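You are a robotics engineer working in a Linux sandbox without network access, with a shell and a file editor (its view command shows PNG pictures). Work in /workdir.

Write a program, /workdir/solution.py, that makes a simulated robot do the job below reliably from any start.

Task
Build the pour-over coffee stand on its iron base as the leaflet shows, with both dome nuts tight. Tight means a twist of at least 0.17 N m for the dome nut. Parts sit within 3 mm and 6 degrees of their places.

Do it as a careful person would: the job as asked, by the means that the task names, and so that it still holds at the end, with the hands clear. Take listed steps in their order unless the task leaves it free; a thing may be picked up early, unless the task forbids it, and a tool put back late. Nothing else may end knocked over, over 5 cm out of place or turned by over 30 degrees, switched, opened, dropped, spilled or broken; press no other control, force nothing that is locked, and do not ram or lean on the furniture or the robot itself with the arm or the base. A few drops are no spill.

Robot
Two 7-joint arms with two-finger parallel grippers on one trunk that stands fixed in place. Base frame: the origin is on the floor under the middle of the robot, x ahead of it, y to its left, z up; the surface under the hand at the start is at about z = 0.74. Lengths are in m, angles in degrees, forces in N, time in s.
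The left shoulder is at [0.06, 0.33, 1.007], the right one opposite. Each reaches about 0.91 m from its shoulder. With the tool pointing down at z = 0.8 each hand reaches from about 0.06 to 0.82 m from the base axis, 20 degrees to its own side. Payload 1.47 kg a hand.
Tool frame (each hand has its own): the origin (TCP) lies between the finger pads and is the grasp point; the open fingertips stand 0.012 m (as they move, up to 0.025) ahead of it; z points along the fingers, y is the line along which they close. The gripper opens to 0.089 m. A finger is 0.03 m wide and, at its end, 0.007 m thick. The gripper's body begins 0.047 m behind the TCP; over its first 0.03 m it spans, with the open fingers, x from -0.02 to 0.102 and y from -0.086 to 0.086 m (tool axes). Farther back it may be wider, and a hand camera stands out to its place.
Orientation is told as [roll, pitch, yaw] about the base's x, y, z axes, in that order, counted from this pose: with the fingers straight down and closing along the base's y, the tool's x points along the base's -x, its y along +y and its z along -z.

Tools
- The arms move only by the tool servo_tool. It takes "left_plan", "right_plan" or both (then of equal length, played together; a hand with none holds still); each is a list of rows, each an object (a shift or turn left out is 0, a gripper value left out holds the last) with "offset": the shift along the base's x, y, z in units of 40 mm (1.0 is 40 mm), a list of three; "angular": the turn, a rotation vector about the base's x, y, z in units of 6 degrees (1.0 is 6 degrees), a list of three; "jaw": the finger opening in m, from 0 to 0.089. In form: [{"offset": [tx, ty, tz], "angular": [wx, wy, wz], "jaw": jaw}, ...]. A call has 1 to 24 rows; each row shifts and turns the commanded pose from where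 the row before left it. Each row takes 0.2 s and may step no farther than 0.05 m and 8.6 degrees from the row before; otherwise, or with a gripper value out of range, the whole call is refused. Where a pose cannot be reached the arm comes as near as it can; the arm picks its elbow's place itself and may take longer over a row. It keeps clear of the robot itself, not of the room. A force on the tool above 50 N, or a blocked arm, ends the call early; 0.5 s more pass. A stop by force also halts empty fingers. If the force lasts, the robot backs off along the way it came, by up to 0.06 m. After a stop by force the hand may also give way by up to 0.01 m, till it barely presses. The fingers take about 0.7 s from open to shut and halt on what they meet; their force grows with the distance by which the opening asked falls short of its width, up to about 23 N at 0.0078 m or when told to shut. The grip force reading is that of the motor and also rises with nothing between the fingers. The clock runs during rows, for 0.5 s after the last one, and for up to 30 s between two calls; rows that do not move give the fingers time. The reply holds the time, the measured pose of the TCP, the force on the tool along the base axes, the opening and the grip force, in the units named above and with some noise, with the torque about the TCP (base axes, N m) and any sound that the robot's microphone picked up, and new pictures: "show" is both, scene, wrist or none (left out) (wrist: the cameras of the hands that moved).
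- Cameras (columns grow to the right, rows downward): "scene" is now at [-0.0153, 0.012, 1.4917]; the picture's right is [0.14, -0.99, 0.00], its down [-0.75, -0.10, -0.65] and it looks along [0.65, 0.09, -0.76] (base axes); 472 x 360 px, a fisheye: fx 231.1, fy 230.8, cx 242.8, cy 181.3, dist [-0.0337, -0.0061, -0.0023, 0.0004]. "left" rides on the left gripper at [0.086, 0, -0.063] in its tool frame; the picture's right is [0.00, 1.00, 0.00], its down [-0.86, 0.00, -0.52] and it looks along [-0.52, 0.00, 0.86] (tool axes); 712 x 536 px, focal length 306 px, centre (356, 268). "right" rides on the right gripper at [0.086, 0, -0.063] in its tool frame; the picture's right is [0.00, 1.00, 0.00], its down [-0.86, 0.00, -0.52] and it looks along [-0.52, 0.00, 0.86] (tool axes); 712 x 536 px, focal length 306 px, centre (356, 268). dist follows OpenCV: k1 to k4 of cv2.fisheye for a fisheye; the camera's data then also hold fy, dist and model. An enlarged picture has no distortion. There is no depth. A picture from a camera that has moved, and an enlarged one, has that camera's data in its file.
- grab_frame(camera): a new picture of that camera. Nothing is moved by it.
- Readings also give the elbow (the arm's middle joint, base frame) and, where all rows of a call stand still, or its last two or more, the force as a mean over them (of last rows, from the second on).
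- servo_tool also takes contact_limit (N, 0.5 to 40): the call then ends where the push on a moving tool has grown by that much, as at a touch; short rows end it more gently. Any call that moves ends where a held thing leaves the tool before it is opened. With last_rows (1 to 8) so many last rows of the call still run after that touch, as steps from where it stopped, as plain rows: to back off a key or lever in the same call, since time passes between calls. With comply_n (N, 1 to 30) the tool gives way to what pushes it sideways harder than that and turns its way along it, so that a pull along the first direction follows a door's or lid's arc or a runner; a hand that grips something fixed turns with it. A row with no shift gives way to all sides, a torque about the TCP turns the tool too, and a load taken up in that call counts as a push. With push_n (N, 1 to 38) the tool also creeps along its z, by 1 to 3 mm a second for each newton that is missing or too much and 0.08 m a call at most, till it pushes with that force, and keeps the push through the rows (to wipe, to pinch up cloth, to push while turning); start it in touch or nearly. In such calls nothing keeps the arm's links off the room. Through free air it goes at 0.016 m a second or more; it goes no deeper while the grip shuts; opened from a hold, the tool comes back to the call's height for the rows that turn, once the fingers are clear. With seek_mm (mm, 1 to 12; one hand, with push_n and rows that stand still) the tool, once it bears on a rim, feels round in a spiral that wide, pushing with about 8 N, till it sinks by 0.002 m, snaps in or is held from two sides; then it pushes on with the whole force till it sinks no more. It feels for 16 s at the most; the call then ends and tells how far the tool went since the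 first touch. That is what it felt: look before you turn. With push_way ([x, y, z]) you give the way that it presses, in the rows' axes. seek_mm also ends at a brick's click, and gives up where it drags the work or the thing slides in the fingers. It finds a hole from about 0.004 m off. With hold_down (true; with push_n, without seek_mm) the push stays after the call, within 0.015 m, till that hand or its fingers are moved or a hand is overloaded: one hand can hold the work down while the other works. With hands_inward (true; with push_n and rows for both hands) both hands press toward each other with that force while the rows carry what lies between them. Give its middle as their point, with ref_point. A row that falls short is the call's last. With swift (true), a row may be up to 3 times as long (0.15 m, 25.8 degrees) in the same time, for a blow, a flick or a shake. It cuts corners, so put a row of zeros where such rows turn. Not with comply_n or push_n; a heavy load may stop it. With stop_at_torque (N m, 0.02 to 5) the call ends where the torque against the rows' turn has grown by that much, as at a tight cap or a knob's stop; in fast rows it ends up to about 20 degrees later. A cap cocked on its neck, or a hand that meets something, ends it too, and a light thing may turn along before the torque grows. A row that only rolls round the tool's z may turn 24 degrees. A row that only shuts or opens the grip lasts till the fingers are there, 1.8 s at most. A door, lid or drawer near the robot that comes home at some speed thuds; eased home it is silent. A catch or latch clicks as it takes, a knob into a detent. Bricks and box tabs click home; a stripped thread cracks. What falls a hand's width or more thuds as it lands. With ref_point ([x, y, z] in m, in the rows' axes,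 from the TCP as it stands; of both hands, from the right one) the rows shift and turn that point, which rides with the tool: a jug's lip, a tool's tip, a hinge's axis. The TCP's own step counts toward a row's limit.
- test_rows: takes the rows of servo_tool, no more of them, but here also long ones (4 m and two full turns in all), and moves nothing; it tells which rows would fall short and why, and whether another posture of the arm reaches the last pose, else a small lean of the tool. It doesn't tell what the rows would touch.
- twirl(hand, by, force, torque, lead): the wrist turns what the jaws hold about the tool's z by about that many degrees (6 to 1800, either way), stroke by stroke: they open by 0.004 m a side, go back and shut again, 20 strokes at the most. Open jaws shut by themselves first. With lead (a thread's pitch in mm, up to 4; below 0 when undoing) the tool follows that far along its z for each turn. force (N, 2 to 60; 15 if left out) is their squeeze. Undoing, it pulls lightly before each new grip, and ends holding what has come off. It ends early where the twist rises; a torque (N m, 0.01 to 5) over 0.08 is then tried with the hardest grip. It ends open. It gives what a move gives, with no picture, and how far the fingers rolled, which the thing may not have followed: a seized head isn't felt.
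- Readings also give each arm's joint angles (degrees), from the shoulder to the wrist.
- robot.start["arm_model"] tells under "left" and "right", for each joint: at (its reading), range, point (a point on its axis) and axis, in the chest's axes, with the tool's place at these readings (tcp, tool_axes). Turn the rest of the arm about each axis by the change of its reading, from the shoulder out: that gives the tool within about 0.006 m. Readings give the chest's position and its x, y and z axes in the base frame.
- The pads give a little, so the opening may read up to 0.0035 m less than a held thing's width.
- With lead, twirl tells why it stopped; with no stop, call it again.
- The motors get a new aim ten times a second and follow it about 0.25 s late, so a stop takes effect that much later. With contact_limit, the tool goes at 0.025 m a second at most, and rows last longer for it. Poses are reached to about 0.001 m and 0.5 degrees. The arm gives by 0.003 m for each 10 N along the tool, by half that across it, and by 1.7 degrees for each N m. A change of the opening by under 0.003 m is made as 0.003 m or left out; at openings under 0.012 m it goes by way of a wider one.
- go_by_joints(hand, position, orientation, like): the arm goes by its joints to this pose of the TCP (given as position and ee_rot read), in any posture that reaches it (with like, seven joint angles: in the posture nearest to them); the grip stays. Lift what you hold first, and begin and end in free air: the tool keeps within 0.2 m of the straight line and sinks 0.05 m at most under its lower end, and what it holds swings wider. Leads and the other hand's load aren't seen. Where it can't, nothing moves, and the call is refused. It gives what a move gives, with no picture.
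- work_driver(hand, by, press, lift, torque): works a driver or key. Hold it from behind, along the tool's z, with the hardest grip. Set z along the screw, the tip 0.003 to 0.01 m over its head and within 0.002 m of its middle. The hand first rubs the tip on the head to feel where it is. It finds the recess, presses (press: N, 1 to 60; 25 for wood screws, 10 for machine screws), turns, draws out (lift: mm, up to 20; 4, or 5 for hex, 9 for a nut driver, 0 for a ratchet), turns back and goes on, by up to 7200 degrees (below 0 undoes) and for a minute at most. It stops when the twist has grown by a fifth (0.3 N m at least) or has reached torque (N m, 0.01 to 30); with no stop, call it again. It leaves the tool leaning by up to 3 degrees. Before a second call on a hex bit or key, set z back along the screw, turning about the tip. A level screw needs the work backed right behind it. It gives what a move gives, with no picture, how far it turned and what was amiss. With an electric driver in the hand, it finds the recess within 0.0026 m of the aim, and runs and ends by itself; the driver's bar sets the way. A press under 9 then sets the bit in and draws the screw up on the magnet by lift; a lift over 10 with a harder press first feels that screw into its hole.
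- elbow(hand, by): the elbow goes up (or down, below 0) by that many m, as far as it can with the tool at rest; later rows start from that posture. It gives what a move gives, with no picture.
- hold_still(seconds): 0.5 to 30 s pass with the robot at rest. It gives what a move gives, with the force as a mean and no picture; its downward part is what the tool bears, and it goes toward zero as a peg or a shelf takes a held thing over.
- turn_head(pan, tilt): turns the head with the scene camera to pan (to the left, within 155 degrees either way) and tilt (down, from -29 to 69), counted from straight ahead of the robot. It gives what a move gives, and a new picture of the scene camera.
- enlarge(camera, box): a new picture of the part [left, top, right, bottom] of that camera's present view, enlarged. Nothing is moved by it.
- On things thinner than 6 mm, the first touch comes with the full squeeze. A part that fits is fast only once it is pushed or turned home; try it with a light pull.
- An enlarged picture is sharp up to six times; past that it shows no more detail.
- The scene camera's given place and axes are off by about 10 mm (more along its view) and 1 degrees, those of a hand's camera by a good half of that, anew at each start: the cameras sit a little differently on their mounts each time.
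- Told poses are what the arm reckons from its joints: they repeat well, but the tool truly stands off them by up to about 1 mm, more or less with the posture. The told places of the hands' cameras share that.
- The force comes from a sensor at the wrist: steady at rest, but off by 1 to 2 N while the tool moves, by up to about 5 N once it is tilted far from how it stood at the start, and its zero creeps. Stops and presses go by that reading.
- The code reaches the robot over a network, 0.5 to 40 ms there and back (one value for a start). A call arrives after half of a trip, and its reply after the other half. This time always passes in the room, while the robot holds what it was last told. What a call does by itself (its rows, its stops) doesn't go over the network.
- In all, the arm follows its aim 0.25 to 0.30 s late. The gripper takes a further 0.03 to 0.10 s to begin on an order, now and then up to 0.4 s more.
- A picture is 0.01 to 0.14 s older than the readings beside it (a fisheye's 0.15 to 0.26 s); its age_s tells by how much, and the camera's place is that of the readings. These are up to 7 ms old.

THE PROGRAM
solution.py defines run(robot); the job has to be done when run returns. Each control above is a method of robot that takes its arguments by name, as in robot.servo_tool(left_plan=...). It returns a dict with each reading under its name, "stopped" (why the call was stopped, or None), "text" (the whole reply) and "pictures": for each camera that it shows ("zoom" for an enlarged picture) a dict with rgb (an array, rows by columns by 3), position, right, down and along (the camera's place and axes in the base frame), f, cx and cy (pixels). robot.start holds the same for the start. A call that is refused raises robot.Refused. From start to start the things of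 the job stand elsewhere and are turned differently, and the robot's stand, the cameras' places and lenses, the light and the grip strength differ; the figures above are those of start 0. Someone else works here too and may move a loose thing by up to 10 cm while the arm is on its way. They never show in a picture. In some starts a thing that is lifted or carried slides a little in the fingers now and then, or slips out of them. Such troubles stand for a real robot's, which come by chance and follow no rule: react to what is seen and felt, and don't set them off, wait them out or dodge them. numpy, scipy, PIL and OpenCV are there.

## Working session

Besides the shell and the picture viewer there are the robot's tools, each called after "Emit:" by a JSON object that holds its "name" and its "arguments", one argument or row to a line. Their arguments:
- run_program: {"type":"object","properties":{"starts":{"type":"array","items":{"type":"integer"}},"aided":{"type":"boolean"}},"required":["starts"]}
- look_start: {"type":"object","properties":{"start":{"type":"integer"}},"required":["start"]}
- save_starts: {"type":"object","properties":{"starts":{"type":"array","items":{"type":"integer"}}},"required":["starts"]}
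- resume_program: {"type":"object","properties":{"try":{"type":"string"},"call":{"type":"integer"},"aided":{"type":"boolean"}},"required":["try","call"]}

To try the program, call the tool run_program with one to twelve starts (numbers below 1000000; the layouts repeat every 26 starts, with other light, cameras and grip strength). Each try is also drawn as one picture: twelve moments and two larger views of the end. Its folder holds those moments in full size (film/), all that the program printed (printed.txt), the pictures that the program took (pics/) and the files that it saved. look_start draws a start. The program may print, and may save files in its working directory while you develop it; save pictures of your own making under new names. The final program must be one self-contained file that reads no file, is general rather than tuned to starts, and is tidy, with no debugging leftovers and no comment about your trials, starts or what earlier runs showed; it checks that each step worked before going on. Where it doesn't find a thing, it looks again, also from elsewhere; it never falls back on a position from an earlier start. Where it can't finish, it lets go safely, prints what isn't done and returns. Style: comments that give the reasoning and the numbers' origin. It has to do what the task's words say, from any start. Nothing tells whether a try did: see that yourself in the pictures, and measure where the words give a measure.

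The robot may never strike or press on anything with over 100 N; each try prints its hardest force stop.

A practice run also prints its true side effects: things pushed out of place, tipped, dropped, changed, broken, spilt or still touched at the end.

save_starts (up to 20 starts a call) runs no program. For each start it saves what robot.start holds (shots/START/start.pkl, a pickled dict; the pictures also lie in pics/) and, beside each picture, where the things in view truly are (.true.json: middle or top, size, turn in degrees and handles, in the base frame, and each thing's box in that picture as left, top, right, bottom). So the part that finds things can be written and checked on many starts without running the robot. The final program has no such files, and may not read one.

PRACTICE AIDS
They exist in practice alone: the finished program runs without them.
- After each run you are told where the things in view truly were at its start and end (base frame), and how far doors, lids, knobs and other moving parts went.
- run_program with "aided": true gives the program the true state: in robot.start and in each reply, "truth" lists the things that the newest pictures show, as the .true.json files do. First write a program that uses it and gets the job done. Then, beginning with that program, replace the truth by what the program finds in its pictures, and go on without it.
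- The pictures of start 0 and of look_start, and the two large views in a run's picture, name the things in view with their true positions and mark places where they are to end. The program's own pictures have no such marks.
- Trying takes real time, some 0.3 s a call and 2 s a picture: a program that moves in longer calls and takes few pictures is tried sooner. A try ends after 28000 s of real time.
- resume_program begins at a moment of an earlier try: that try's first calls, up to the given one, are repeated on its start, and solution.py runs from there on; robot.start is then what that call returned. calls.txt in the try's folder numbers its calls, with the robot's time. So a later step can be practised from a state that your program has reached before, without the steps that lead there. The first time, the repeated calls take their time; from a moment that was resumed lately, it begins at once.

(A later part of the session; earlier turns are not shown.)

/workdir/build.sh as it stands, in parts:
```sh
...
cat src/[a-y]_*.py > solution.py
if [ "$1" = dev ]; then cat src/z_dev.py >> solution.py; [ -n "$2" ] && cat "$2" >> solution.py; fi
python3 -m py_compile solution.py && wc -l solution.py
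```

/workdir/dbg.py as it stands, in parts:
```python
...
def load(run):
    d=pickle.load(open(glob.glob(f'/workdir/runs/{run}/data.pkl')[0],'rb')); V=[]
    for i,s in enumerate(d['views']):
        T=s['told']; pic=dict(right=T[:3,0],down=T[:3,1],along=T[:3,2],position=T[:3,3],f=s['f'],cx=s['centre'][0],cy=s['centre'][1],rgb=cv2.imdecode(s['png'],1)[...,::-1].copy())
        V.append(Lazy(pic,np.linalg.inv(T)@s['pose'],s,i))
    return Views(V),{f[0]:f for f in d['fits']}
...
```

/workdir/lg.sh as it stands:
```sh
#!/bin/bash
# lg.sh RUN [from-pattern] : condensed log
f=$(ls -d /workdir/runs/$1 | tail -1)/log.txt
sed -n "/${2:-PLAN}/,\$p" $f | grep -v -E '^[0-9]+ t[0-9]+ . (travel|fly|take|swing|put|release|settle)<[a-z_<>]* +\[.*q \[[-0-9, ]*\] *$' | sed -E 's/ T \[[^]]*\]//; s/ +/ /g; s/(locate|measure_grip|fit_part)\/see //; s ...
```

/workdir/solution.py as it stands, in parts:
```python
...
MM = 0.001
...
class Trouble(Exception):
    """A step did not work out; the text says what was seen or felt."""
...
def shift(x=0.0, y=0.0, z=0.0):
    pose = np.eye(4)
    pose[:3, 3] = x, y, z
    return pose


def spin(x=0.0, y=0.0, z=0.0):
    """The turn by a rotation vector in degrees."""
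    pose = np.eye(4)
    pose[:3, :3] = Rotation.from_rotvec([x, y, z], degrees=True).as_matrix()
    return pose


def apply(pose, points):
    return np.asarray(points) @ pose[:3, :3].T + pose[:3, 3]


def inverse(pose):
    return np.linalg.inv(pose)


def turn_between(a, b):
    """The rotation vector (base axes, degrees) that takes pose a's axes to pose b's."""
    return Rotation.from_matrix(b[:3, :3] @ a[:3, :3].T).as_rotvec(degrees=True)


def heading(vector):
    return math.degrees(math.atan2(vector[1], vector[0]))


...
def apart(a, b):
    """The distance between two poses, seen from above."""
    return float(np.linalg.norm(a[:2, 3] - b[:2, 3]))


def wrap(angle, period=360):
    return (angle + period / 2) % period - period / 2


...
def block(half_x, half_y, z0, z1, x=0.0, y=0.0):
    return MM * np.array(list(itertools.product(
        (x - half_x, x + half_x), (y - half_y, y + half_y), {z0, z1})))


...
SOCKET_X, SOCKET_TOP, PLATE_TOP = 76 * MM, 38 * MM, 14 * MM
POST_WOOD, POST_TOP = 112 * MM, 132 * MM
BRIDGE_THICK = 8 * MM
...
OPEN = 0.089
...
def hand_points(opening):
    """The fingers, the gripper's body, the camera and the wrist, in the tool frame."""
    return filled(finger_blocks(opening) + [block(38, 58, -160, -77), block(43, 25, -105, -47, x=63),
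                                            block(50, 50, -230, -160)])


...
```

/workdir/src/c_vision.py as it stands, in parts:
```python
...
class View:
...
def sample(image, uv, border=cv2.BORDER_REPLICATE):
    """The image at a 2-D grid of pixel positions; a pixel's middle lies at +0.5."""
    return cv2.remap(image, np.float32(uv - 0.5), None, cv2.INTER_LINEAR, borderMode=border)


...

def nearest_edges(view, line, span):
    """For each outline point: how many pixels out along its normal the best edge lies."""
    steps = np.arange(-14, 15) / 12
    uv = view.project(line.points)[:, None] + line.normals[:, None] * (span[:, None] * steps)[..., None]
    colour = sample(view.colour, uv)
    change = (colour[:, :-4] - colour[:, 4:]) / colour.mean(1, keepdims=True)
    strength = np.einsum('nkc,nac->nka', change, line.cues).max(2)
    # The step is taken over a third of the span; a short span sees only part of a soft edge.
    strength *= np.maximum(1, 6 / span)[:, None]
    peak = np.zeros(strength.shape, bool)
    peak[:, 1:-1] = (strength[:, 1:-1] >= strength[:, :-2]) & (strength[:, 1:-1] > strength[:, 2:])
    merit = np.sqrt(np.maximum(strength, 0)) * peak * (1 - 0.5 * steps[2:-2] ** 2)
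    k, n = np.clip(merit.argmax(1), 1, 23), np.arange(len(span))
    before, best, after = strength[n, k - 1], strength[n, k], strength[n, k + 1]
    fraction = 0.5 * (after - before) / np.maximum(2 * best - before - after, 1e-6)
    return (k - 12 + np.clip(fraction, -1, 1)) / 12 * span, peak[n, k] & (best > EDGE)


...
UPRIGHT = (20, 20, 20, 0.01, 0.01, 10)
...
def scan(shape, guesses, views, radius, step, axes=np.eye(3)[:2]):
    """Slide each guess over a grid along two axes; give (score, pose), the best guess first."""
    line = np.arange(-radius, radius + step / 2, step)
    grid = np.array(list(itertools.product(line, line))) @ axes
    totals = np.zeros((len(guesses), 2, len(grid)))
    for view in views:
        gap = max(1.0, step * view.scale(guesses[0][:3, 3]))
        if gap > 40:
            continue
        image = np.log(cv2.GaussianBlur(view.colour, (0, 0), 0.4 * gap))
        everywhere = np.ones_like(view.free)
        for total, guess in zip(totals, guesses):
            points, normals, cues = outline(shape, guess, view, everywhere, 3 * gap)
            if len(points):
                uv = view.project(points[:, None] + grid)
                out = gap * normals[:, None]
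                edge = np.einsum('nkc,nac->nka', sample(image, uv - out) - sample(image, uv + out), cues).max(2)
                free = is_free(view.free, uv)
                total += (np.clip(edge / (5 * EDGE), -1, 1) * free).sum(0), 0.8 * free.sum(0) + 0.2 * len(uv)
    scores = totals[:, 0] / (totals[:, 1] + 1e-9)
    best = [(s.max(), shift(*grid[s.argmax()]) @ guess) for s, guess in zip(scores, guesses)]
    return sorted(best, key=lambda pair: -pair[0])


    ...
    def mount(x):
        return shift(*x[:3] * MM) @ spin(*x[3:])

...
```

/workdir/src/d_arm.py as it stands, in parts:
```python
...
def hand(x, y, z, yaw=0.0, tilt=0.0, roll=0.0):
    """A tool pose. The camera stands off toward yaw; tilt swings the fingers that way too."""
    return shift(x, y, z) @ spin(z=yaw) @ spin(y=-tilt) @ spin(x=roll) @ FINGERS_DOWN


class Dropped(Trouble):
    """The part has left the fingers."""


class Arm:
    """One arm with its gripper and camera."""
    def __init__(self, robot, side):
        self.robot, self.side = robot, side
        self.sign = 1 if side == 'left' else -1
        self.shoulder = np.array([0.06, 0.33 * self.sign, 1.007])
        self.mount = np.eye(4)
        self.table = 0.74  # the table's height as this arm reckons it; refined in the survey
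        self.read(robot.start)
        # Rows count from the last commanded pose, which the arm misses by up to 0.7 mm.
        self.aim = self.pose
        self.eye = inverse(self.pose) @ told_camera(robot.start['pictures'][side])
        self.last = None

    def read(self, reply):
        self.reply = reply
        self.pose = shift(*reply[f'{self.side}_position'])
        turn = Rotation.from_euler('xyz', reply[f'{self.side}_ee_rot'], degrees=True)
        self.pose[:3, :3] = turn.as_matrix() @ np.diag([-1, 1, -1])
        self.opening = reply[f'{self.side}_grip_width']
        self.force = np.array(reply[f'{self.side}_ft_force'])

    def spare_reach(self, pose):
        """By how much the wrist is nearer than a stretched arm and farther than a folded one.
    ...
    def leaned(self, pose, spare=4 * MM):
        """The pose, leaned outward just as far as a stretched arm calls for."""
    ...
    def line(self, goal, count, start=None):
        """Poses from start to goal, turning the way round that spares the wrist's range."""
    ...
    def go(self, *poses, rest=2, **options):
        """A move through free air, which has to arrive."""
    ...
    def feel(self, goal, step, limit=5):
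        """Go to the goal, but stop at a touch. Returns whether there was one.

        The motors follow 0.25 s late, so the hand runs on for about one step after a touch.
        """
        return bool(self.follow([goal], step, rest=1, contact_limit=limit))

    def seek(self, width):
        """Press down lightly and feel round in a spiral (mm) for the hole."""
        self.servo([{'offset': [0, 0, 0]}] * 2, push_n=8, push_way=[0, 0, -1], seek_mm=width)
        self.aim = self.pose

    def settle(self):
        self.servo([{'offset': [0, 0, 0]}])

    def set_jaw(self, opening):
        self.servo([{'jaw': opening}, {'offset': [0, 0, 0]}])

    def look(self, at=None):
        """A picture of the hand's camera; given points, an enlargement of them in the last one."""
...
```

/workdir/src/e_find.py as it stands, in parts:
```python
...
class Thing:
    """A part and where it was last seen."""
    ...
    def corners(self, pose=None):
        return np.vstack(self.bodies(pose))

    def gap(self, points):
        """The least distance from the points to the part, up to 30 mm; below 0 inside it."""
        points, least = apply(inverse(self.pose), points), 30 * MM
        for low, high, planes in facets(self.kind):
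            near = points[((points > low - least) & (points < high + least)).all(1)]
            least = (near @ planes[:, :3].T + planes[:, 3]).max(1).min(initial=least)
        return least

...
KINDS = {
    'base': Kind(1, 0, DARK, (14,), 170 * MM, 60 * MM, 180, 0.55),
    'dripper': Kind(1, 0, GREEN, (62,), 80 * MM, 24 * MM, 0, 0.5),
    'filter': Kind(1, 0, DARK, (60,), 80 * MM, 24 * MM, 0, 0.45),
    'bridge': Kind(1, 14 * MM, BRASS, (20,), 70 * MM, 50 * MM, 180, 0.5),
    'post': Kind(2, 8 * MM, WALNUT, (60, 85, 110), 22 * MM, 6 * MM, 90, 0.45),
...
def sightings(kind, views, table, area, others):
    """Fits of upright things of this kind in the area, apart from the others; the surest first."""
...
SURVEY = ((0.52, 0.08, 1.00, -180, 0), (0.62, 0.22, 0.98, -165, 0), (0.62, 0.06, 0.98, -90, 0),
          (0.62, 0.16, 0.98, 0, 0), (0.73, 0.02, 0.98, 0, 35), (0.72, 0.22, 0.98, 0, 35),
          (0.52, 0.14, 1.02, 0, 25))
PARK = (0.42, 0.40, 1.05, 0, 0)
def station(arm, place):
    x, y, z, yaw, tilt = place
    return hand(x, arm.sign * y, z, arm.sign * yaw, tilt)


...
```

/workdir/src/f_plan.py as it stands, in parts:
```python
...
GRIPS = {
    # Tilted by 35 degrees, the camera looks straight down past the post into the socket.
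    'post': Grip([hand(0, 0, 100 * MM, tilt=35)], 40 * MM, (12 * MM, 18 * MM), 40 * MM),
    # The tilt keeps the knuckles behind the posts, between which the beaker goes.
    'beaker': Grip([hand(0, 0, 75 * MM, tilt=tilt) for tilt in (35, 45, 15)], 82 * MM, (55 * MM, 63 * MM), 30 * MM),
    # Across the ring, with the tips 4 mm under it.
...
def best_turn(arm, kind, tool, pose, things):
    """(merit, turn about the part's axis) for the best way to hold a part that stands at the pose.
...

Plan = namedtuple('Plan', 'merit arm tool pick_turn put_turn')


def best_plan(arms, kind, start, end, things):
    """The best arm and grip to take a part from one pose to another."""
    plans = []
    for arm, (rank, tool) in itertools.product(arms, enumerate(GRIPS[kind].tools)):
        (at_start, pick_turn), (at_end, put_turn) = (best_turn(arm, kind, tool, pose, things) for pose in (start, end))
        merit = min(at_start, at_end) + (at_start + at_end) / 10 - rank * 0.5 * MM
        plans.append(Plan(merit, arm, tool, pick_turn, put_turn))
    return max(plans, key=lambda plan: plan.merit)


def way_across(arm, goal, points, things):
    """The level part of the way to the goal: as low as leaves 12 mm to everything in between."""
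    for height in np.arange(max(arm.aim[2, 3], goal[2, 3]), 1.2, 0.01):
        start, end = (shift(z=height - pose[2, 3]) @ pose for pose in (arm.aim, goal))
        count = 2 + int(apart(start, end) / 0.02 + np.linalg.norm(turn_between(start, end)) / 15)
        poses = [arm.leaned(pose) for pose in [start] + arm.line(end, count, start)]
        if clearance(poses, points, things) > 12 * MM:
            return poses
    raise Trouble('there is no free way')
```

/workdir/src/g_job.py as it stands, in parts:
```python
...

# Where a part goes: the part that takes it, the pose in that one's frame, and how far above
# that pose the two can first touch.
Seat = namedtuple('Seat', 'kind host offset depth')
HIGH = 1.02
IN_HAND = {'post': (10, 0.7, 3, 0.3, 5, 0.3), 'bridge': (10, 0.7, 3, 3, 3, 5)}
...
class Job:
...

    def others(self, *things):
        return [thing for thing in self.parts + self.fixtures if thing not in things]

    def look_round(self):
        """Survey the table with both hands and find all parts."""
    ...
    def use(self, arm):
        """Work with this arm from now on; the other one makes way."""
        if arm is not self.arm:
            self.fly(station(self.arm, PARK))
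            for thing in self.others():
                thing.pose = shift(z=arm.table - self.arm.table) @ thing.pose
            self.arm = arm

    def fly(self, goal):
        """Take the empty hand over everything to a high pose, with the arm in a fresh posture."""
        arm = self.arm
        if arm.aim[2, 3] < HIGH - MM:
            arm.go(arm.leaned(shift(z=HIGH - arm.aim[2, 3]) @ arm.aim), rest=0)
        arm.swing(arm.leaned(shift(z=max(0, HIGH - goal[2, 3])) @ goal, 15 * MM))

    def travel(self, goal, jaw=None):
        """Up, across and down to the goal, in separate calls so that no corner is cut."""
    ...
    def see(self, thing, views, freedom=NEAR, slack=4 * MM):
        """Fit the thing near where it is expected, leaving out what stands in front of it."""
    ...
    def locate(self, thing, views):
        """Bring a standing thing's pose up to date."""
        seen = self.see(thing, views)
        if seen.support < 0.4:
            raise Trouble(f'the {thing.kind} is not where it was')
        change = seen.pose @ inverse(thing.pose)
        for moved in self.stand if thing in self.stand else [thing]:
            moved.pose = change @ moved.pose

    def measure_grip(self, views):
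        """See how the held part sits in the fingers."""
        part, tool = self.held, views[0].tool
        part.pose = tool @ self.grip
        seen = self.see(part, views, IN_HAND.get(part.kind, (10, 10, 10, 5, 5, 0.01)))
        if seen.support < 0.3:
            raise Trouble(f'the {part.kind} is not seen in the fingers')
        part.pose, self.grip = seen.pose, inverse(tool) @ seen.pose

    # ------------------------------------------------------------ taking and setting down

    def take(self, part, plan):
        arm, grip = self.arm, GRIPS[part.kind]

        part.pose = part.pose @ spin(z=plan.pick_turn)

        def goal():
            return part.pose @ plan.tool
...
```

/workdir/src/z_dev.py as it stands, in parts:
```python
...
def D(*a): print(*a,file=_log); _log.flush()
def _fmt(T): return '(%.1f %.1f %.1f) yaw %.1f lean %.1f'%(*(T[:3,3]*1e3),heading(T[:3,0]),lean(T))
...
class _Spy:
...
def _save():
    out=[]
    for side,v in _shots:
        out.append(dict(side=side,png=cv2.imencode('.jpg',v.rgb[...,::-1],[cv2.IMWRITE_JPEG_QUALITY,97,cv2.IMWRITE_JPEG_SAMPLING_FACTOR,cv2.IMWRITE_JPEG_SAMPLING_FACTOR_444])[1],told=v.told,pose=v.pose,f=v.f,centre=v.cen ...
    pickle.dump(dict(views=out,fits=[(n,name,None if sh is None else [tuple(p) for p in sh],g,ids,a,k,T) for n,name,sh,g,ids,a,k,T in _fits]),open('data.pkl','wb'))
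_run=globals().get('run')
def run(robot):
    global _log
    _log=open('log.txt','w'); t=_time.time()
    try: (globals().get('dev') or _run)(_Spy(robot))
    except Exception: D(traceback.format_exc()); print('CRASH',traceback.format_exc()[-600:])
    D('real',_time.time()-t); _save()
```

```bash
cd /workdir && python3 - <<'EOF'
p='src/c_vision.py'; s=open(p).read()
s=s.replace("strength = np.einsum('nkc,nac->nka', change, line.cues).max(2)","strength = clearest(change, line.cues)")
s=s.replace("edge = np.einsum('nkc,nac->nka', sample(image, uv - out) - sample(image, uv + out), cues).max(2)","edge = clearest(sample(image, uv - out) - sample(image, uv + out), cues)")
s=s.replace('''def nearest_edges(''','''def clearest(changes, cues):
    """For each point's row of colour changes: the step in the better of the point's two cues."""
    return np.maximum(*(changes @ np.float32(cues[:, k, :, None]) for k in (0, 1)))[..., 0]


def nearest_edges(''')
open(p,'w').write(s)

p='src/d_arm.py'; s=open(p).read()
s=s.replace('''class Dropped(Trouble):
    """The part has left the fingers."""


''','')
s=s.replace("""                self.aim = self.pose
                return self.reply['stopped']""","""                self.aim = self.pose
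                if 'left the tool' in self.reply['stopped']:
                    raise Trouble(f'a part slipped out of the {self.side} hand')
                return self.reply['stopped']""")
open(p,'w').write(s)

p='src/e_find.py'; s=open(p).read()
s=s.replace('''    def gap(self, points):
        """The least distance from the points to the part, up to 30 mm; below 0 inside it."""
        points, least = apply(inverse(self.pose), points), 30 * MM
''','''    def gap(self, points, least=20 * MM):
        """The distance from the points to the part, if under least; below 0 inside it."""
        points = apply(inverse(self.pose), points)
''')
open(p,'w').write(s)

p='src/f_plan.py'; s=open(p).read()
a=s.index("Plan = namedtuple"); b=s.index("def way_across")
s=s[:a]+'''Plan = namedtuple('Plan', 'merit arm tool pick_turn put_turn')


def holds(arms, kind, pose, things):
    """The best turn for each arm and tool pose."""
    return {(arm, rank): best_turn(arm, kind, tool, pose, things)
            for arm in arms for rank, tool in enumerate(GRIPS[kind].tools)}


def best_plan(kind, at_start, at_end):
    """The arm and grip that do best both where a part stands and where it is to go."""
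    plans = []
    for (arm, rank), (first, pick_turn) in at_start.items():
        second, put_turn = at_end[arm, rank]
        merit = min(first, second) + (first + second) / 10 - rank * 0.5 * MM
        plans.append(Plan(merit, arm, GRIPS[kind].tools[rank], pick_turn, put_turn))
    return max(plans, key=lambda plan: plan.merit)


def free_spots(arms, near, area, table, things):
    """Poses on the bare table within reach of these arms, the roomiest and nearest first."""
    spots = []
    for x, y in itertools.product(np.arange(0.36, area[1], 0.03), np.arange(area[2], area[3], 0.03)):
        spot = shift(x, y, table)
        room = min(thing.gap(np.array([[x, y, table + 5 * MM], [x, y, table + 60 * MM]]), 0.09) for thing in things)
        reach = min(arm.spare_reach(spot @ hand(0, 0, 0.06)) for arm in arms)
        spots.append((min(room, reach + 0.06) - 0.05 * apart(spot, near), spot))
    return [spot for _, spot in sorted(spots, key=lambda pair: -pair[0])[:8]]


'''+s[b:]
open(p,'w').write(s)

p='src/g_job.py'; s=open(p).read()
a=s.index("    # ------------------------------------------------------------ taking and setting down")
s=s[:a]+'''    def is_there(self, part, views):
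        """False only if the views show the part's place well and the part is not in it."""
        seen = self.see(part, views)
        return seen.count < 60 or seen.support > 0.35

    def look_again(self):
        """Find the base and all loose parts anew, with the other hand too if one is missing."""
        views, missing = [], [self.stand[0]] + self.loose()
        for arm in sorted(self.arms, key=lambda arm: arm is not self.arm):
            self.use(arm)
            for place in SURVEY[2:]:
                self.fly(station(arm, place))
                arm.settle()
                views.append(arm.look())
            for part in list(missing):
                seen = self.see(part, views)
                if seen.support > KINDS[part.kind].support and seen.count > 60:
                    self.update(part, seen.pose)
                    missing.remove(part)
            for part in list(missing):
                others = [other for other in self.parts if other not in missing]
                found = sightings(part.kind, views, arm.table, self.area, others)
                if found and found[0].support > KINDS[part.kind].support:
                    self.update(part, found[0].pose)
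                    missing.remove(part)
            if not missing:
                return
        raise Trouble(f'the {missing[0].kind} is nowhere to be seen')

    # ------------------------------------------------------------ taking and setting down

    def take(self, part, plan, wary):
        """Pick a part up. If wary, see first that no loose part has been moved."""
        arm, grip = plan.arm, GRIPS[part.kind]
        self.use(arm)
        part.pose = part.pose @ spin(z=plan.pick_turn)
        lowest = apply(part.pose @ plan.tool, hand_points(grip.opening))[:, 2].min()
        above = shift(z=part.corners()[:, 2].max() + 15 * MM - lowest)
        self.fly(above @ part.pose @ plan.tool)
        if wary:
            arm.settle()
            view = arm.look()
            for other in self.loose():
                if not self.is_there(other, [view]):
                    raise Trouble(f'the {other.kind} is not where it was')
        arm.go(arm.leaned(above @ part.pose @ plan.tool), jaw=grip.opening)
        self.locate(part, [arm.look(), arm.look(part.corners())])
        arm.go(arm.leaned(above @ part.pose @ plan.tool), rest=0)
        if arm.feel(part.pose @ plan.tool, 5 * MM):
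            raise Trouble(f'the fingers met something on their way to the {part.kind}')
        self.locate(part, [arm.look()])
        if apart(arm.pose, part.pose @ plan.tool) > 1.5 * MM:
            arm.feel(part.pose @ plan.tool, 2 * MM)
        arm.set_jaw(0)
        self.held, self.grip = part, inverse(arm.pose) @ part.pose
        if not self.holding():
            self.held = None
            raise Trouble(f'the fingers closed to {arm.opening / MM:.0f} mm on the {part.kind}')
        arm.go(arm.leaned(shift(z=grip.lift) @ arm.aim), step=0.01)

    def holding(self):
        if self.held is None:
            return False
        low, high = GRIPS[self.held.kind].widths
        return low < self.arm.opening < high

    def tool_for(self, pose, plan):
        """The tool pose that brings the held part to the pose, turned about as planned."""
        period = KINDS[self.held.kind].period
        turn = heading((spin(z=plan.put_turn) @ plan.tool @ self.grip)[:3, 0])
        turn -= wrap(turn, period) if period else 0
        return pose @ spin(z=turn) @ inverse(self.grip)

    def put(self, seat, plan):
        """Bring the held part into its seat, by sight and then by feel."""
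        arm, part = self.arm, self.held

        def goal(height):
            return arm.leaned(shift(z=height) @ self.tool_for(seat.pose(), plan))

        def still_to_go():
            return (arm.pose @ self.grip - seat.pose())[2, 3]

        # From a little behind, the camera sees the seat beside the part's foot.
        behind = shift(*-20 * MM * spin(z=heading(goal(0)[:3, 0]))[:3, 0])
        self.travel(behind @ goal(seat.depth + 15 * MM))
        for attempt in range(4):
            views = [arm.look()]
            if part.kind in ('post', 'nut'):
                views.append(arm.look(np.vstack([apply(seat.pose(), block(15, 15, 0, 25)),
                                                 apply(arm.pose @ self.grip, block(15, 15, 0, 20))])))
            self.measure_grip(views)
            self.locate(seat.host, views)
            arm.go(goal(seat.depth + 12 * MM), step=0.01, rest=0)
            arm.go(goal(seat.depth + 4 * MM), step=0.005)
            D('  off', np.round((arm.pose - arm.aim)[:3, 3] * 1e3, 2), np.round(turn_between(arm.aim, arm.pose), 2))
            touched = arm.feel(goal(-4 * MM), 1.5 * MM)
            D('  left', touched, round(still_to_go() * 1e3, 2), np.round((arm.pose - goal(0))[:2, 3] * 1e3, 2))
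            if still_to_go() < 3 * MM or part.kind == 'nut':
                return
            arm.seek(3)
            D('  left', round(still_to_go() * 1e3, 2), np.round((arm.pose - goal(0))[:2, 3] * 1e3, 2))
            if still_to_go() < 3 * MM:
                return
            arm.go(arm.leaned(shift(z=seat.depth + 15 * MM - still_to_go()) @ arm.aim), step=0.01, rest=0)
            arm.go(arm.leaned(behind @ goal(seat.depth + 15 * MM)), step=0.01)
        raise Trouble(f'the {part.kind} does not go into its place')

    def set_aside(self, spot, plan):
        """Stand the held part on the table."""
        arm = self.arm
        self.travel(shift(z=20 * MM) @ self.tool_for(spot, plan))
        self.measure_grip([arm.look()])
        arm.go(shift(z=10 * MM) @ self.tool_for(spot, plan), step=0.01)
        arm.feel(shift(z=-4 * MM) @ self.tool_for(spot, plan), 1.5 * MM, 3)
        self.release()

    def screw(self, nut, seat):
        arm = self.arm
        arm.look(), arm.look(nut.corners(arm.pose @ self.grip))
        for _ in range(4):
            arm.read(arm.robot.twirl(hand=arm.side, by=1800, lead=1.0, torque=0.25))
            arm.aim = arm.pose
            D('  left', (arm.pose @ self.grip - seat.pose())[:3, 3] * 1e3, arm.reply['stopped'])
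            arm.look(), arm.look(nut.corners(arm.pose @ self.grip))
            if 'twist' in arm.reply['text']:
                break

    def release(self):
        arm, part = self.arm, self.held
        part.pose, self.held = arm.pose @ self.grip, None
        arm.set_jaw(min(GRIPS[part.kind].opening, arm.opening + 14 * MM))
        lowest = apply(arm.pose, hand_points(OPEN))[:, 2].min()
        arm.go(arm.leaned(shift(z=part.corners()[:, 2].max() + 20 * MM - lowest) @ arm.aim), step=0.015)

    # ------------------------------------------------------------ the steps

    def fetch(self, seat, wary):
        """Take a part for the seat, by way of a free spot if no one hand can do it all."""
        kind = seat.kind
        parts = [part for part in self.loose() if part.kind == kind]
        at_part = {part: holds(self.arms, kind, part.pose, self.others(part)) for part in parts}
        at_seat = holds(self.arms, kind, seat.pose(), self.others(seat.host))
        part = max(parts, key=lambda part: best_plan(kind, at_part[part], at_seat).merit)
        plan = best_plan(kind, at_part[part], at_seat)
        if plan.merit < 2 * MM:
            relays = []
            for other in parts:
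                things = self.others(other)
                for spot in free_spots(self.arms, other.pose, self.area, self.arm.table, things):
                    at_spot = holds(self.arms, kind, spot, things)
                    legs = best_plan(kind, at_part[other], at_spot), best_plan(kind, at_spot, at_seat)
                    relays.append((min(leg.merit for leg in legs), other, spot, legs))
            merit, other, spot, legs = max(relays, key=lambda relay: relay[0])
            if merit > plan.merit + 1.5 * MM:
                D('PLAN relay', kind, legs[0].arm.side, round(legs[0].merit * 1e3, 1), _fmt(spot))
                part, plan, table = other, legs[1], self.arm.table
                self.take(part, legs[0], wary)
                self.set_aside(shift(z=self.arm.table - table) @ spot, legs[0])
                part.pose = shift(*part.pose[:2, 3], self.arm.table)
        D('PLAN', kind, plan.arm.side, round(plan.merit * 1e3, 1), plan.pick_turn, plan.put_turn, _fmt(part.pose))
        if plan.merit < -4 * MM:
            raise Trouble(f'no hand can get at the {kind} and its place')
        self.take(part, plan, wary)
        return part, plan

    def recover(self):
        """Free the hand after a mishap."""
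        arm = self.arm
        if self.holding():
            part = self.held
            things = self.others(part)
            spot = free_spots([arm], arm.pose, self.area, arm.table, things)[0]
            tool = inverse(self.grip)
            _, turn = best_turn(arm, part.kind, tool, spot, things)
            self.set_aside(spot, Plan(0, arm, tool, 0, turn))
        else:
            self.held = None
            arm.set_jaw(min(OPEN, max(arm.opening + 10 * MM, 40 * MM)))

    def fit_part(self, seat):
        """One of the leaflet's steps, with a few fresh starts after a mishap."""
        for attempt in range(6):
            try:
                if attempt:
                    self.recover()
                    self.look_again()
                part, plan = self.fetch(seat, wary=not attempt)
                self.put(seat, plan)
                if part.kind == 'nut':
                    self.screw(part, seat)
                self.release()
                part.pose = seat.pose() @ spin(z=heading((inverse(seat.pose()) @ part.pose)[:3, 0]))
                seen = self.see(part, [self.arm.look()], UPRIGHT)
                self.stand.append(part)
                return part
            except Trouble as trouble:
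                print(f'{seat.kind}: {trouble}')
                D('TROUBLE', trouble)
        raise Trouble(f'the {seat.kind} could not be fitted')

    def far_first(self, seats):
        """Seats for a pair of parts, so ordered that the second part is not carried past the first."""
        source = next(part for part in self.loose() if part.kind == seats[0].kind)
        return sorted(seats, key=lambda seat: -apart(seat.pose(), source.pose))

    def build(self):
        base, ends = self.stand[0], (SOCKET_X, -SOCKET_X)
        for seat in self.far_first([Seat('post', base, shift(x, 0, PLATE_TOP), SOCKET_TOP - PLATE_TOP) for x in ends]):
            self.fit_part(seat)
        self.fit_part(Seat('beaker', base, shift(z=PLATE_TOP), 6 * MM))
        bridge = self.fit_part(Seat('bridge', base, shift(z=PLATE_TOP + POST_WOOD), POST_TOP - POST_WOOD))
        for seat in self.far_first([Seat('nut', bridge, shift(x, 0, BRIDGE_THICK), 12 * MM) for x in ends]):
            self.fit_part(seat)
        dripper = self.fit_part(Seat('dripper', bridge, shift(z=-2 * MM), 10 * MM))
        self.fit_part(Seat('filter', dripper, shift(z=16.5 * MM), 50 * MM))
        self.fly(station(self.arm, PARK))


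def run(robot):
    job = Job(robot)
    job.look_round()
    job.build()
'''
s=s.replace('''# Where a part goes: the part that takes it, the pose in that one's frame, and how far above
# that pose the two can first touch.
Seat = namedtuple('Seat', 'kind host offset depth')
''','''class Seat(namedtuple('Seat', 'kind host offset depth')):
    """Where a part goes: its pose on the host, and how far above that the two can first touch."""

    def pose(self):
        return self.host.pose @ self.offset


''')
s=s.replace('''    def others(self, *things):''','''    def loose(self):
        return [part for part in self.parts if part not in self.stand]

    def others(self, *things):''')
s=s.replace('''        change = seen.pose @ inverse(thing.pose)
''','''        self.update(thing, seen.pose)

    def update(self, thing, pose):
        """What has been built moves as one."""
        change = pose @ inverse(thing.pose)
''')
open(p,'w').write(s)

p='src/z_dev.py'; s=open(p).read()
s=s.replace("_run=globals().get('run')","""_states=[]; _spy=[None]; _fp=Job.fit_part
def _dump(job):
    th=job.parts+job.fixtures
    return dict(call=_spy[0].n,things=[(t.kind,t.pose.tolist()) for t in th],np=len(job.parts),stand=[th.index(t) for t in job.stand],area=[float(a) for a in job.area],arm=job.arms.index(job.arm),
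      arms=[dict(mount=a.mount.tolist(),table=float(a.table),eye=a.eye.tolist(),aim=a.aim.tolist()) for a in job.arms])
def _fit_part(self,seat):
    if _skip: return _skip.pop(0)
    _states.append(_dump(self)); D('STEP',len(self.stand),seat.kind,'call',_spy[0].n,'real %.0f'%(_time.time()-_t0)); return _fp(self,seat)
Job.fit_part=_fit_part; _skip=[]; _t0=_time.time()
def _restore(robot,st):
    P=robot.start.setdefault('pictures',{})
    for s_ in('left','right'): P.setdefault(s_,dict(position=[0,0,0],right=[1,0,0],down=[0,1,0],along=[0,0,1]))
    job=Job(robot); th=[Thing(k,np.array(p)) for k,p in st['things']]
    job.parts,job.fixtures=th[:st['np']],th[st['np']:]; job.stand=[th[i] for i in st['stand']]; job.area=tuple(st['area']); job.arm=job.arms[st['arm']]
    for a,d in zip(job.arms,st['arms']): a.mount,a.table,a.eye,a.aim=np.array(d['mount']),d['table'],np.array(d['eye']),np.array(d['aim'])
    _skip[:]=job.stand[1:]; _spy[0].n=st['call']; ff=job.far_first
    def far_first(seats):
        done=[t for t in job.stand if t.kind==seats[0].kind]
        return sorted(seats,key=lambda s:apart(s.pose(),done[0].pose)) if done else ff(seats)
    job.far_first=far_first
    return job
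_run=globals().get('run')""")
s=s.replace("    try: (globals().get('dev') or _run)(_Spy(robot))","    _spy[0]=_Spy(robot)\n    try: (globals().get('dev') or _run)(_spy[0])")
s=s.replace("pickle.dump(dict(views=out,","pickle.dump(dict(states=_states,views=out,")
s=s.replace("print('CRASH',traceback.format_exc()[-600:])","print('CRASH',traceback.format_exc()[-200:])")
open(p,'w').write(s)
EOF
cat > resume.sh <<'EOF'
#!/bin/bash
# resume.sh RUN STEP [extra]: builds solution.py that goes on from the saved state before that step (= number of parts in the stand)
cd /workdir
python3 - "$1" "$2" <<'PY'
import pickle,sys
st=[s for s in pickle.load(open(f'runs/{sys.argv[1]}/data.pkl','rb'))['states'] if len(s['stand'])==int(sys.argv[2])][0]
open('tmp/_res.py','w').write(f'_ST={st!r}\ndef dev(robot):\n    _restore(robot,_ST).build()\n'); print('resume at call',st['call'])
PY
[ -n "$3" ] && cat "$3" >> tmp/_res.py
./build.sh dev tmp/_res.py
EOF
chmod +x resume.sh; ./build.sh dev
```

```text
1265 solution.py
```

Emit:
{"name": "run_program", "arguments": {
  "starts": [3,4],
  "aided": true
}}

```text
start 3: the program ran to its end; ended at 669 s after 284 calls; force stops 0; side effects: none; picture: runs/010_start3/film.png
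truly, at the start (base frame, m): iron stand base middle [0.665, 0.0, 0.759], turned -90.0 degrees; walnut post middle [0.776, 0.13, 0.814], turned -89.0 degrees; walnut post middle [0.777, 0.07, 0.814], turned -89.0 degrees; glass beaker middle [0.578, 0.195, 0.786], turned 95.0 degrees; brass bridge middle [0.515, -0.002, 0.758], turned -57.0 degrees; teal dripper middle [0.45, -0.16, 0.773], turned 178.0 degrees; mesh filter middle [0.688, -0.184, 0.772], turned -16.0 degrees; dome nut middle [0.456, 0.178, 0.75], turned 22.0 degrees; dome nut middle [0.692, 0.15, 0.75], turned 24.0 degrees; bridge rest middle [0.515, -0.002, 0.747], turned -57.0 degrees; crank grip middle [0.565, -0.288, 0.758], turned -90.0 degrees; crank nut middle [0.645, -0.278, 0.749], turned -90.0 degrees; mill crank middle [0.565, -0.391, 0.751], turned -90.0 degrees; crank spacer middle [0.645, -0.335, 0.744], turned -90.0 degrees; red tape gun middle [0.569, 0.454, 0.769], turned 10.0 degrees; grind setting ring middle [0.645, -0.4, 0.75], turned -90.0 degrees
truly, at the end (base frame, m): iron stand base middle [0.665, 0.0, 0.759], turned -90.0 degrees; walnut post middle [0.665, -0.076, 0.82], turned -92.0 degrees; walnut post middle [0.665, 0.076, 0.82], turned -92.0 degrees; glass beaker middle [0.666, 0.0, 0.8], turned 50.0 degrees; brass bridge middle [0.665, 0.0, 0.87], turned -90.0 degrees; teal dripper middle [0.665, -0.001, 0.895], turned -138.0 degrees; mesh filter middle [0.667, -0.001, 0.91], turned -46.0 degrees; dome nut middle [0.665, -0.076, 0.884], turned -94.0 degrees; dome nut middle [0.665, 0.076, 0.884], turned -48.0 degrees; red tape gun middle [0.569, 0.454, 0.769], turned 10.0 degrees; mill crank middle [0.565, -0.391, 0.751], turned -90.0 degrees; crank grip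 middle [0.565, -0.288, 0.758], turned -90.0 degrees; grind setting ring middle [0.645, -0.4, 0.75], turned -90.0 degrees; crank nut middle [0.645, -0.278, 0.749], turned -90.0 degrees; ring burr middle [0.56, -0.628, 0.75], turned -90.0 degrees; brown carton back bottom flap middle [0.436, 0.67, 0.751], turned to 0.0 degrees (shut 90.0, open 0.0)
truly, parts that move: brown carton right bottom flap turns from 90 (shut) to 0 (open) degrees: -0 at the start, -0 to -0 on the way, -0 at the end; brown carton back bottom flap turns from 90 (shut) to 0 (open) degrees: 0 at the start, 0 to 0 on the way, 0 at the end; brown carton back wall turns from 90 (shut) to 0 (open) degrees: 178 at the start, 178 to 178 on the way, 178 at the end; brown carton back top flap turns from 90 (shut) to 0 (open) degrees: 0 at the start, 0 to 0 on the way, 0 at the end
nut: a part slipped out of the right hand

start 4: the program ran to its end; ended at 505 s after 358 calls; force stops 0; side effects: po nut0 is still touched; picture: runs/010_start4/film.png
truly, at the start (base frame, m): iron stand base middle [0.651, 0.101, 0.759], turned -90.0 degrees; walnut post middle [0.76, 0.152, 0.814], turned -82.0 degrees; walnut post middle [0.769, 0.092, 0.814], turned -82.0 degrees; glass beaker middle [0.724, 0.27, 0.786], turned -31.0 degrees; brass bridge middle [0.527, 0.071, 0.758], turned -97.0 degrees; teal dripper middle [0.487, -0.107, 0.773], turned -38.0 degrees; mesh filter middle [0.727, -0.075, 0.772], turned 67.0 degrees; dome nut middle [0.572, 0.278, 0.75], turned -107.0 degrees; dome nut middle [0.531, 0.197, 0.75], turned 9.0 degrees; crank grip middle [0.565, -0.238, 0.758], turned -90.0 degrees; bridge rest middle [0.527, 0.071, 0.747], turned -97.0 degrees; crank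 nut middle [0.645, -0.228, 0.749], turned -90.0 degrees; mill crank middle [0.565, -0.341, 0.751], turned -90.0 degrees; crank spacer middle [0.645, -0.285, 0.744], turned -90.0 degrees; grind setting ring middle [0.645, -0.35, 0.75], turned -90.0 degrees; spoked bearing ring middle [0.725, -0.248, 0.75], turned -90.0 degrees
truly, at the end (base frame, m): iron stand base middle [0.651, 0.101, 0.759], turned -90.0 degrees; walnut post middle [0.651, 0.175, 0.82], turned 0.0 degrees; walnut post middle [0.699, 0.019, 0.77], turned -91.0 degrees; glass beaker middle [0.651, 0.1, 0.8], turned -93.0 degrees; brass bridge middle [0.651, 0.099, 0.856], turned -90.0 degrees; teal dripper middle [0.487, -0.107, 0.773], turned -38.0 degrees; mesh filter middle [0.727, -0.075, 0.772], turned 67.0 degrees; dome nut middle [0.63, 0.024, 0.91], turned -175.0 degrees; dome nut middle [0.531, 0.197, 0.75], turned 9.0 degrees; bridge rest middle [0.527, 0.071, 0.747], turned -97.0 degrees; post holder middle [0.764, 0.122, 0.756], turned -82.0 degrees; crank nut middle [0.645, -0.228, 0.749], turned -90.0 degrees; leaflet middle [0.924, 0.085, 0.873], turned -90.0 degrees; crank grip middle [0.565, -0.238, 0.758], turned -90.0 degrees; spoked bearing ring middle [0.725, -0.248, 0.75], turned -90.0 degrees; mill crank middle [0.565, -0.341, 0.751], turned -90.0 degrees
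nut: the bridge is not where it was
nut: the bridge is not where it was
nut: the bridge is not where it was
nut: the bridge is not where it was
nut: the bridge is not where it was
nut: the bridge is not where it was
CRASH                                   ~~~^^^^^^^^^^^
  File "solution.py", line 1168, in fit_part
    raise Trouble(f'the {seat.kind} could not be fitted')
<run_path>.Trouble: the nut could not be fitted
```

```bash
cd /workdir; ./lg.sh 010_start3 "STEP 5" | sed -E 's/ q \[[^]]*\]//'
```

```text
STEP 5 nut call 138 real 361
PLAN nut right 12.3 45 90 (455.3 178.6 738.7) yaw -0.0 lean 0.0
 fit#49 is_there/see dripper v[40] sup 0.89 n 45 moved [0.7 0.4 0. ] (449.8 -159.3 739.3) yaw 0.8 lean 0.0
 fit#50 is_there/see filter v[40] sup 0.00 n 0 moved [0. 0. 0.] (683.9 -188.3 740.6) yaw -0.6 lean 0.0
 fit#51 is_there/see nut v[40] sup 1.00 n 9 moved [-0.1 0. 0. ] (691.9 150.0 739.3) yaw -0.2 lean 0.0
 fit#52 is_there/see nut v[40] sup 1.00 n 32 moved [ 0.2 -0.2 -0.1] (455.4 178.4 739.1) yaw 44.9 lean 0.0
 fit#53 nut v[41, 42] sup 0.85 n 241 moved [-0.3 0.6 1.8] (456.0 179.2 741.0) yaw 46.5 lean 0.0
148 t214 R feel<take  [457.0, 178.2, 768.5] F [0.1, 0.1, -0.1] jaw 39.5/0 
 fit#54 nut v[43] sup 1.00 n 44 moved [-0.5 -0.5 -0.8] (455.5 178.7 740.2) yaw 46.5 lean 0.0
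150 t215 R set_jaw<take [457.0, 178.2, 768.7] F [0.1, 0.0, 0.2] jaw 24.9/28 
153 t221 R travel<put [539.8, 65.7, 927.7] F [-0.3, 0.4, 0.0] jaw 0.0/22 STOP stopped in row 10 (right hand): the held thing left the tool; the commanded pose is now the measured one ['heard: thud']
TROUBLE a part slipped out of the right hand
154 t222 R set_jaw<recover [540.1, 65.3, 927.8] F [-0.1, 0.2, 0.1] jaw 40.1/0 
 fit#55 look_again/see base v[44, 45, 46, 47, 48] sup 0.97 n 714 moved [-0.5 0.1 0.4] (664.8 1.3 738.4) yaw 90.2 lean 0.0
 fit#56 look_again/see dripper v[44, 45, 46, 47, 48] sup 0.94 n 644 moved [0.4 0.5 0.6] (450.5 -159.2 739.9) yaw 0.2 lean 0.0
 fit#57 look_again/see filter v[44, 45, 46, 47, 48] sup 0.79 n 1006 moved [-0.1 0.4 0.3] (687.7 -183.9 740.9) yaw 0.5 lean 0.0
 fit#58 look_again/see nut v[44, 45, 46, 47, 48] sup 0.93 n 90 moved [-0.3 -0.1 -0.1] (691.7 151.0 739.2) yaw -0.5 lean 0.0
 fit#59 look_again/see nut v[44, 45, 46, 47, 48] sup 0.00 n 51 moved [0. 0. 0.] (451.5 180.7 740.2) yaw 46.5 lean 0.0
PLAN nut right 12.3 45 90 (526.6 84.1 739.0) yaw 0.3 lean 0.0
 fit#60 nut v[49, 50] sup 0.81 n 237 moved [-0.4 0.3 1.1] (526.2 84.3 740.1) yaw 43.8 lean 0.0
176 t246 R feel<take  [526.0, 83.1, 768.1] F [0.0, 0.3, 0.1] jaw 40.1/0 
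 fit#61 nut v[51] sup 0.96 n 45 moved [-1.1 -1.2 -0.5] (526.1 84.1 739.6) yaw 44.1 lean 0.0
178 t247 R set_jaw<take [526.0, 83.1, 768.3] F [0.1, 0.5, 0.4] jaw 23.9/28 
 fit#62 nut v[52, 53] sup 0.97 n 90 moved [1. 0.4 0.4] (644.1 -74.7 899.9) yaw 0.4 lean 1.6
 fit#63 bridge v[52, 53] sup 1.00 n 356 moved [-0.1 0.1 0.4] (664.6 0.4 864.7) yaw -90.0 lean 0.0
 off [-0.23 -0.5 0.71] [ 0.35 -0.03 0.2 ]
187 t260 R feel<put  [664.8, -77.5, 908.4] F [-0.1, -0.1, 0.3] jaw 23.9/28 STOP touch11 
 left True 7.41 [ 0.37 -1.2 ]
190 t323 R screw<fit_part {'by': 1800, 'lead': 1.0, 'torque': 0.25} [663.8, -77.6, 906.6] F [-0.2, 0.3, 0.0] jaw 37.2/0 ['fingers rolled: 1050.0', 'strokes: 7']
 left [-0.22613599 -1.42650425 5.60966642] None
193 t384 R screw<fit_part {'by': 1800, 'lead': 1.0, 'torque': 0.25} [663.4, -77.7, 905.5] F [-0.1, 0.1, 0.2] jaw 36.5/0 ['fingers rolled: 900.0', 'strokes: 6']
 left [-0.52107343 -1.41144125 4.51477043] None
196 t419 R screw<fit_part {'by': 1800, 'lead': 1.0, 'torque': 0.25} [664.5, -76.8, 905.2] F [-0.1, 0.1, -0.1] jaw 36.5/0 STOP the twist at the wrist rose to the torque asked for ['fingers rolled: 249.0', 'strokes: 4', 'stopped: the twist at the wrist rose to the torque asked for']
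 left [ 0.21830643 -0.58094841 4.2059622 ] the twist at the wrist rose to the torque asked for
199 t420 R set_jaw<release [664.5, -76.8, 905.2] F [-0.1, 0.3, 0.0] jaw 40.5/0 
 fit#64 nut v[62] sup 0.79 n 38 moved [0.7 0.2 3.2] (668.4 -74.4 875.9) yaw 11.1 lean 0.0
STEP 6 nut call 201 real 878
PLAN nut left 12.1 45 90 (691.7 151.0 739.2) yaw -0.5 lean 0.0
 fit#65 is_there/see dripper v[63] sup 0.92 n 113 moved [-0.7 -0.2 -0.1] (448.8 -159.4 739.4) yaw -0.3 lean 0.0
 fit#66 is_there/see filter v[63] sup 0.75 n 68 moved [ 1.3 -0.6 0.1] (687.0 -182.6 740.5) yaw 0.9 lean 0.0
 fit#67 is_there/see nut v[63] sup 0.93 n 30 moved [-0.5 0. 0.1] (690.3 149.0 738.8) yaw 44.5 lean 0.0
 fit#68 nut v[64, 65] sup 0.74 n 206 moved [-0.1 -0.1 1.3] (690.7 149.9 740.1) yaw 44.6 lean 0.0
211 t434 L feel<take  [690.7, 149.7, 767.5] F [0.1, 0.9, 0.2] jaw 39.5/0 
 fit#69 nut v[66] sup 0.85 n 41 moved [-0.7 -0.7 -0.1] (691.0 150.2 740.0) yaw 45.0 lean 0.0
213 t435 L set_jaw<take [690.7, 149.6, 767.6] F [0.1, 0.9, 0.4] jaw 24.9/27 
 fit#70 nut v[67, 68] sup 0.98 n 95 moved [ 0.6 -0.1 0.5] (644.4 76.7 899.6) yaw 0.4 lean 0.8
 fit#71 bridge v[67, 68] sup 0.95 n 384 moved [-0.8 0.3 0.1] (663.9 -0.3 864.4) yaw -90.3 lean 0.0
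 off [-0.37 -0.17 -0.24] [ 0.22 -0.01 -0.31]
222 t449 L feel<put  [663.9, 75.8, 907.5] F [0.2, 1.1, 0.4] jaw 24.9/28 STOP touch10 
 left True 8.06 [-0.17 -0.07]
225 t512 L screw<fit_part {'by': 1800, 'lead': 1.0, 'torque': 0.25} [664.1, 76.6, 905.2] F [0.0, 1.2, 0.4] jaw 37.6/0 ['fingers rolled: 1100.0', 'strokes: 7']
 left [-0.37964446 0.94433686 5.75814873] None
228 t572 L screw<fit_part {'by': 1800, 'lead': 1.0, 'torque': 0.25} [664.1, 77.2, 902.6] F [0.3, 1.3, 0.5] jaw 37.2/0 ['fingers rolled: 890.0', 'strokes: 6']
 left [-0.37154598 1.07280889 3.16183297] None
231 t598 L screw<fit_part {'by': 1800, 'lead': 1.0, 'torque': 0.25} [663.0, 75.9, 902.2] F [-0.3, 1.0, 0.2] jaw 36.5/0 STOP the twist at the wrist rose to the torque asked for ['fingers rolled: 154.0', 'strokes: 3', 'stopped: the twist at the wrist rose to the torque asked for']
 left [-1.35894438 -0.29469984 2.76244231] the twist at the wrist rose to the torque asked for
234 t599 L set_jaw<release [663.0, 75.9, 902.2] F [-0.3, 1.0, 0.4] jaw 40.5/0 
 fit#72 nut v[77] sup 0.69 n 39 moved [-0.8 -0.3 1.9] (661.4 75.3 874.3) yaw -154.7 lean 0.0
STEP 7 dripper call 236 real 1396
PLAN dripper right 12.7 30 165 (450.5 -159.2 739.4) yaw 0.2 lean 0.0
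 fit#73 is_there/see dripper v[78] sup 0.99 n 305 moved [ 0.2 -0.3 -1.8] (449.7 -159.5 738.1) yaw 31.1 lean 0.0
 fit#74 is_there/see filter v[78] sup 0.00 n 0 moved [0. 0. 0.] (683.7 -187.9 740.9) yaw 0.5 lean 0.0
 fit#75 dripper v[79, 80] sup 0.86 n 835 moved [ 0.2 -0.1 -1. ] (449.8 -159.3 738.9) yaw 30.0 lean 0.0
246 t614 R feel<take  [428.1, -121.0, 807.0] F [0.0, 0.4, -0.7] jaw 28.3/0 
 fit#76 dripper v[81] sup 0.72 n 289 moved [0.6 1.9 1.5] (450.4 -157.4 740.4) yaw 29.4 lean 0.0
248 t615 R set_jaw<take [428.3, -121.6, 807.6] F [0.7, -0.9, 1.2] jaw 6.5/28 
 fit#77 dripper v[82] sup 0.77 n 262 moved [-0.5 1.7 0.5] (656.4 -18.3 887.7) yaw 73.8 lean 0.6
 fit#78 bridge v[82] sup 0.96 n 100 moved [ 0.6 0.6 -0.3] (664.5 -0.7 864.5) yaw -90.2 lean 0.0
 off [ 0.51 -0.02 0.29] [-0.15 0.28 0.14]
256 t629 R feel<put  [625.5, 10.1, 930.3] F [-1.3, 1.1, -0.1] jaw 6.5/28 STOP touch13 
 left True 1.55 [-0.19 0.88]
257 t630 R set_jaw<release [625.5, 10.0, 930.3] F [0.0, 0.2, -0.4] jaw 19.9/0 
 fit#79 dripper v[83] sup 0.86 n 325 moved [ 0.7 -0.4 -2.2] (665.2 -1.1 860.3) yaw 74.2 lean 0.0
STEP 8 filter call 259 real 1487
PLAN filter right 12.1 105 0 (687.7 -183.9 740.9) yaw 0.5 lean 0.0
 fit#80 is_there/see filter v[84] sup 0.69 n 240 moved [-1.8 0.8 1.3] (687.0 -184.1 742.1) yaw 106.0 lean 0.0
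 fit#81 filter v[85, 86] sup 0.78 n 712 moved [-0.4 0.1 -0.1] (686.3 -183.8 740.7) yaw 105.8 lean 0.0
268 t642 R feel<take  [639.4, -196.6, 819.3] F [-0.1, 0.2, 0.0] jaw 23.9/0 
 fit#82 filter v[87] sup 0.85 n 271 moved [ 0.1 -0.1 -0.5] (686.4 -184.0 740.2) yaw 105.8 lean 0.0
270 t643 R set_jaw<take [639.4, -196.5, 819.4] F [0.0, 0.2, -0.1] jaw 4.0/26 
 fit#83 filter v[88] sup 0.81 n 248 moved [-0.5 -0. 0.5] (659.0 -19.0 944.5) yaw 74.1 lean 1.4
 fit#84 dripper v[88] sup 0.82 n 337 moved [ 0.5 -0.3 -2.5] (665.0 -1.0 860.1) yaw 73.7 lean 0.0
 off [-0.37 0.16 0.27] [ 0.05 -0.29 0.07]
278 t659 R feel<put  [618.0, 11.9, 973.2] F [0.2, 0.3, -0.7] jaw 4.0/26 
279 t663 R feel<put  [618.1, 12.6, 957.0] F [-0.4, 0.4, -0.1] jaw 4.0/25 STOP touch16 
 left True 1.86 [-0.07 0.46]
280 t664 R set_jaw<release [618.1, 12.5, 957.0] F [-0.3, 0.2, -0.3] jaw 18.1/0 
 fit#85 filter v[89] sup 0.47 n 278 moved [ 0.6 -0.5 -0.7] (666.6 -4.5 875.9) yaw 72.5 lean 0.0
real 1588.8651058673859
```

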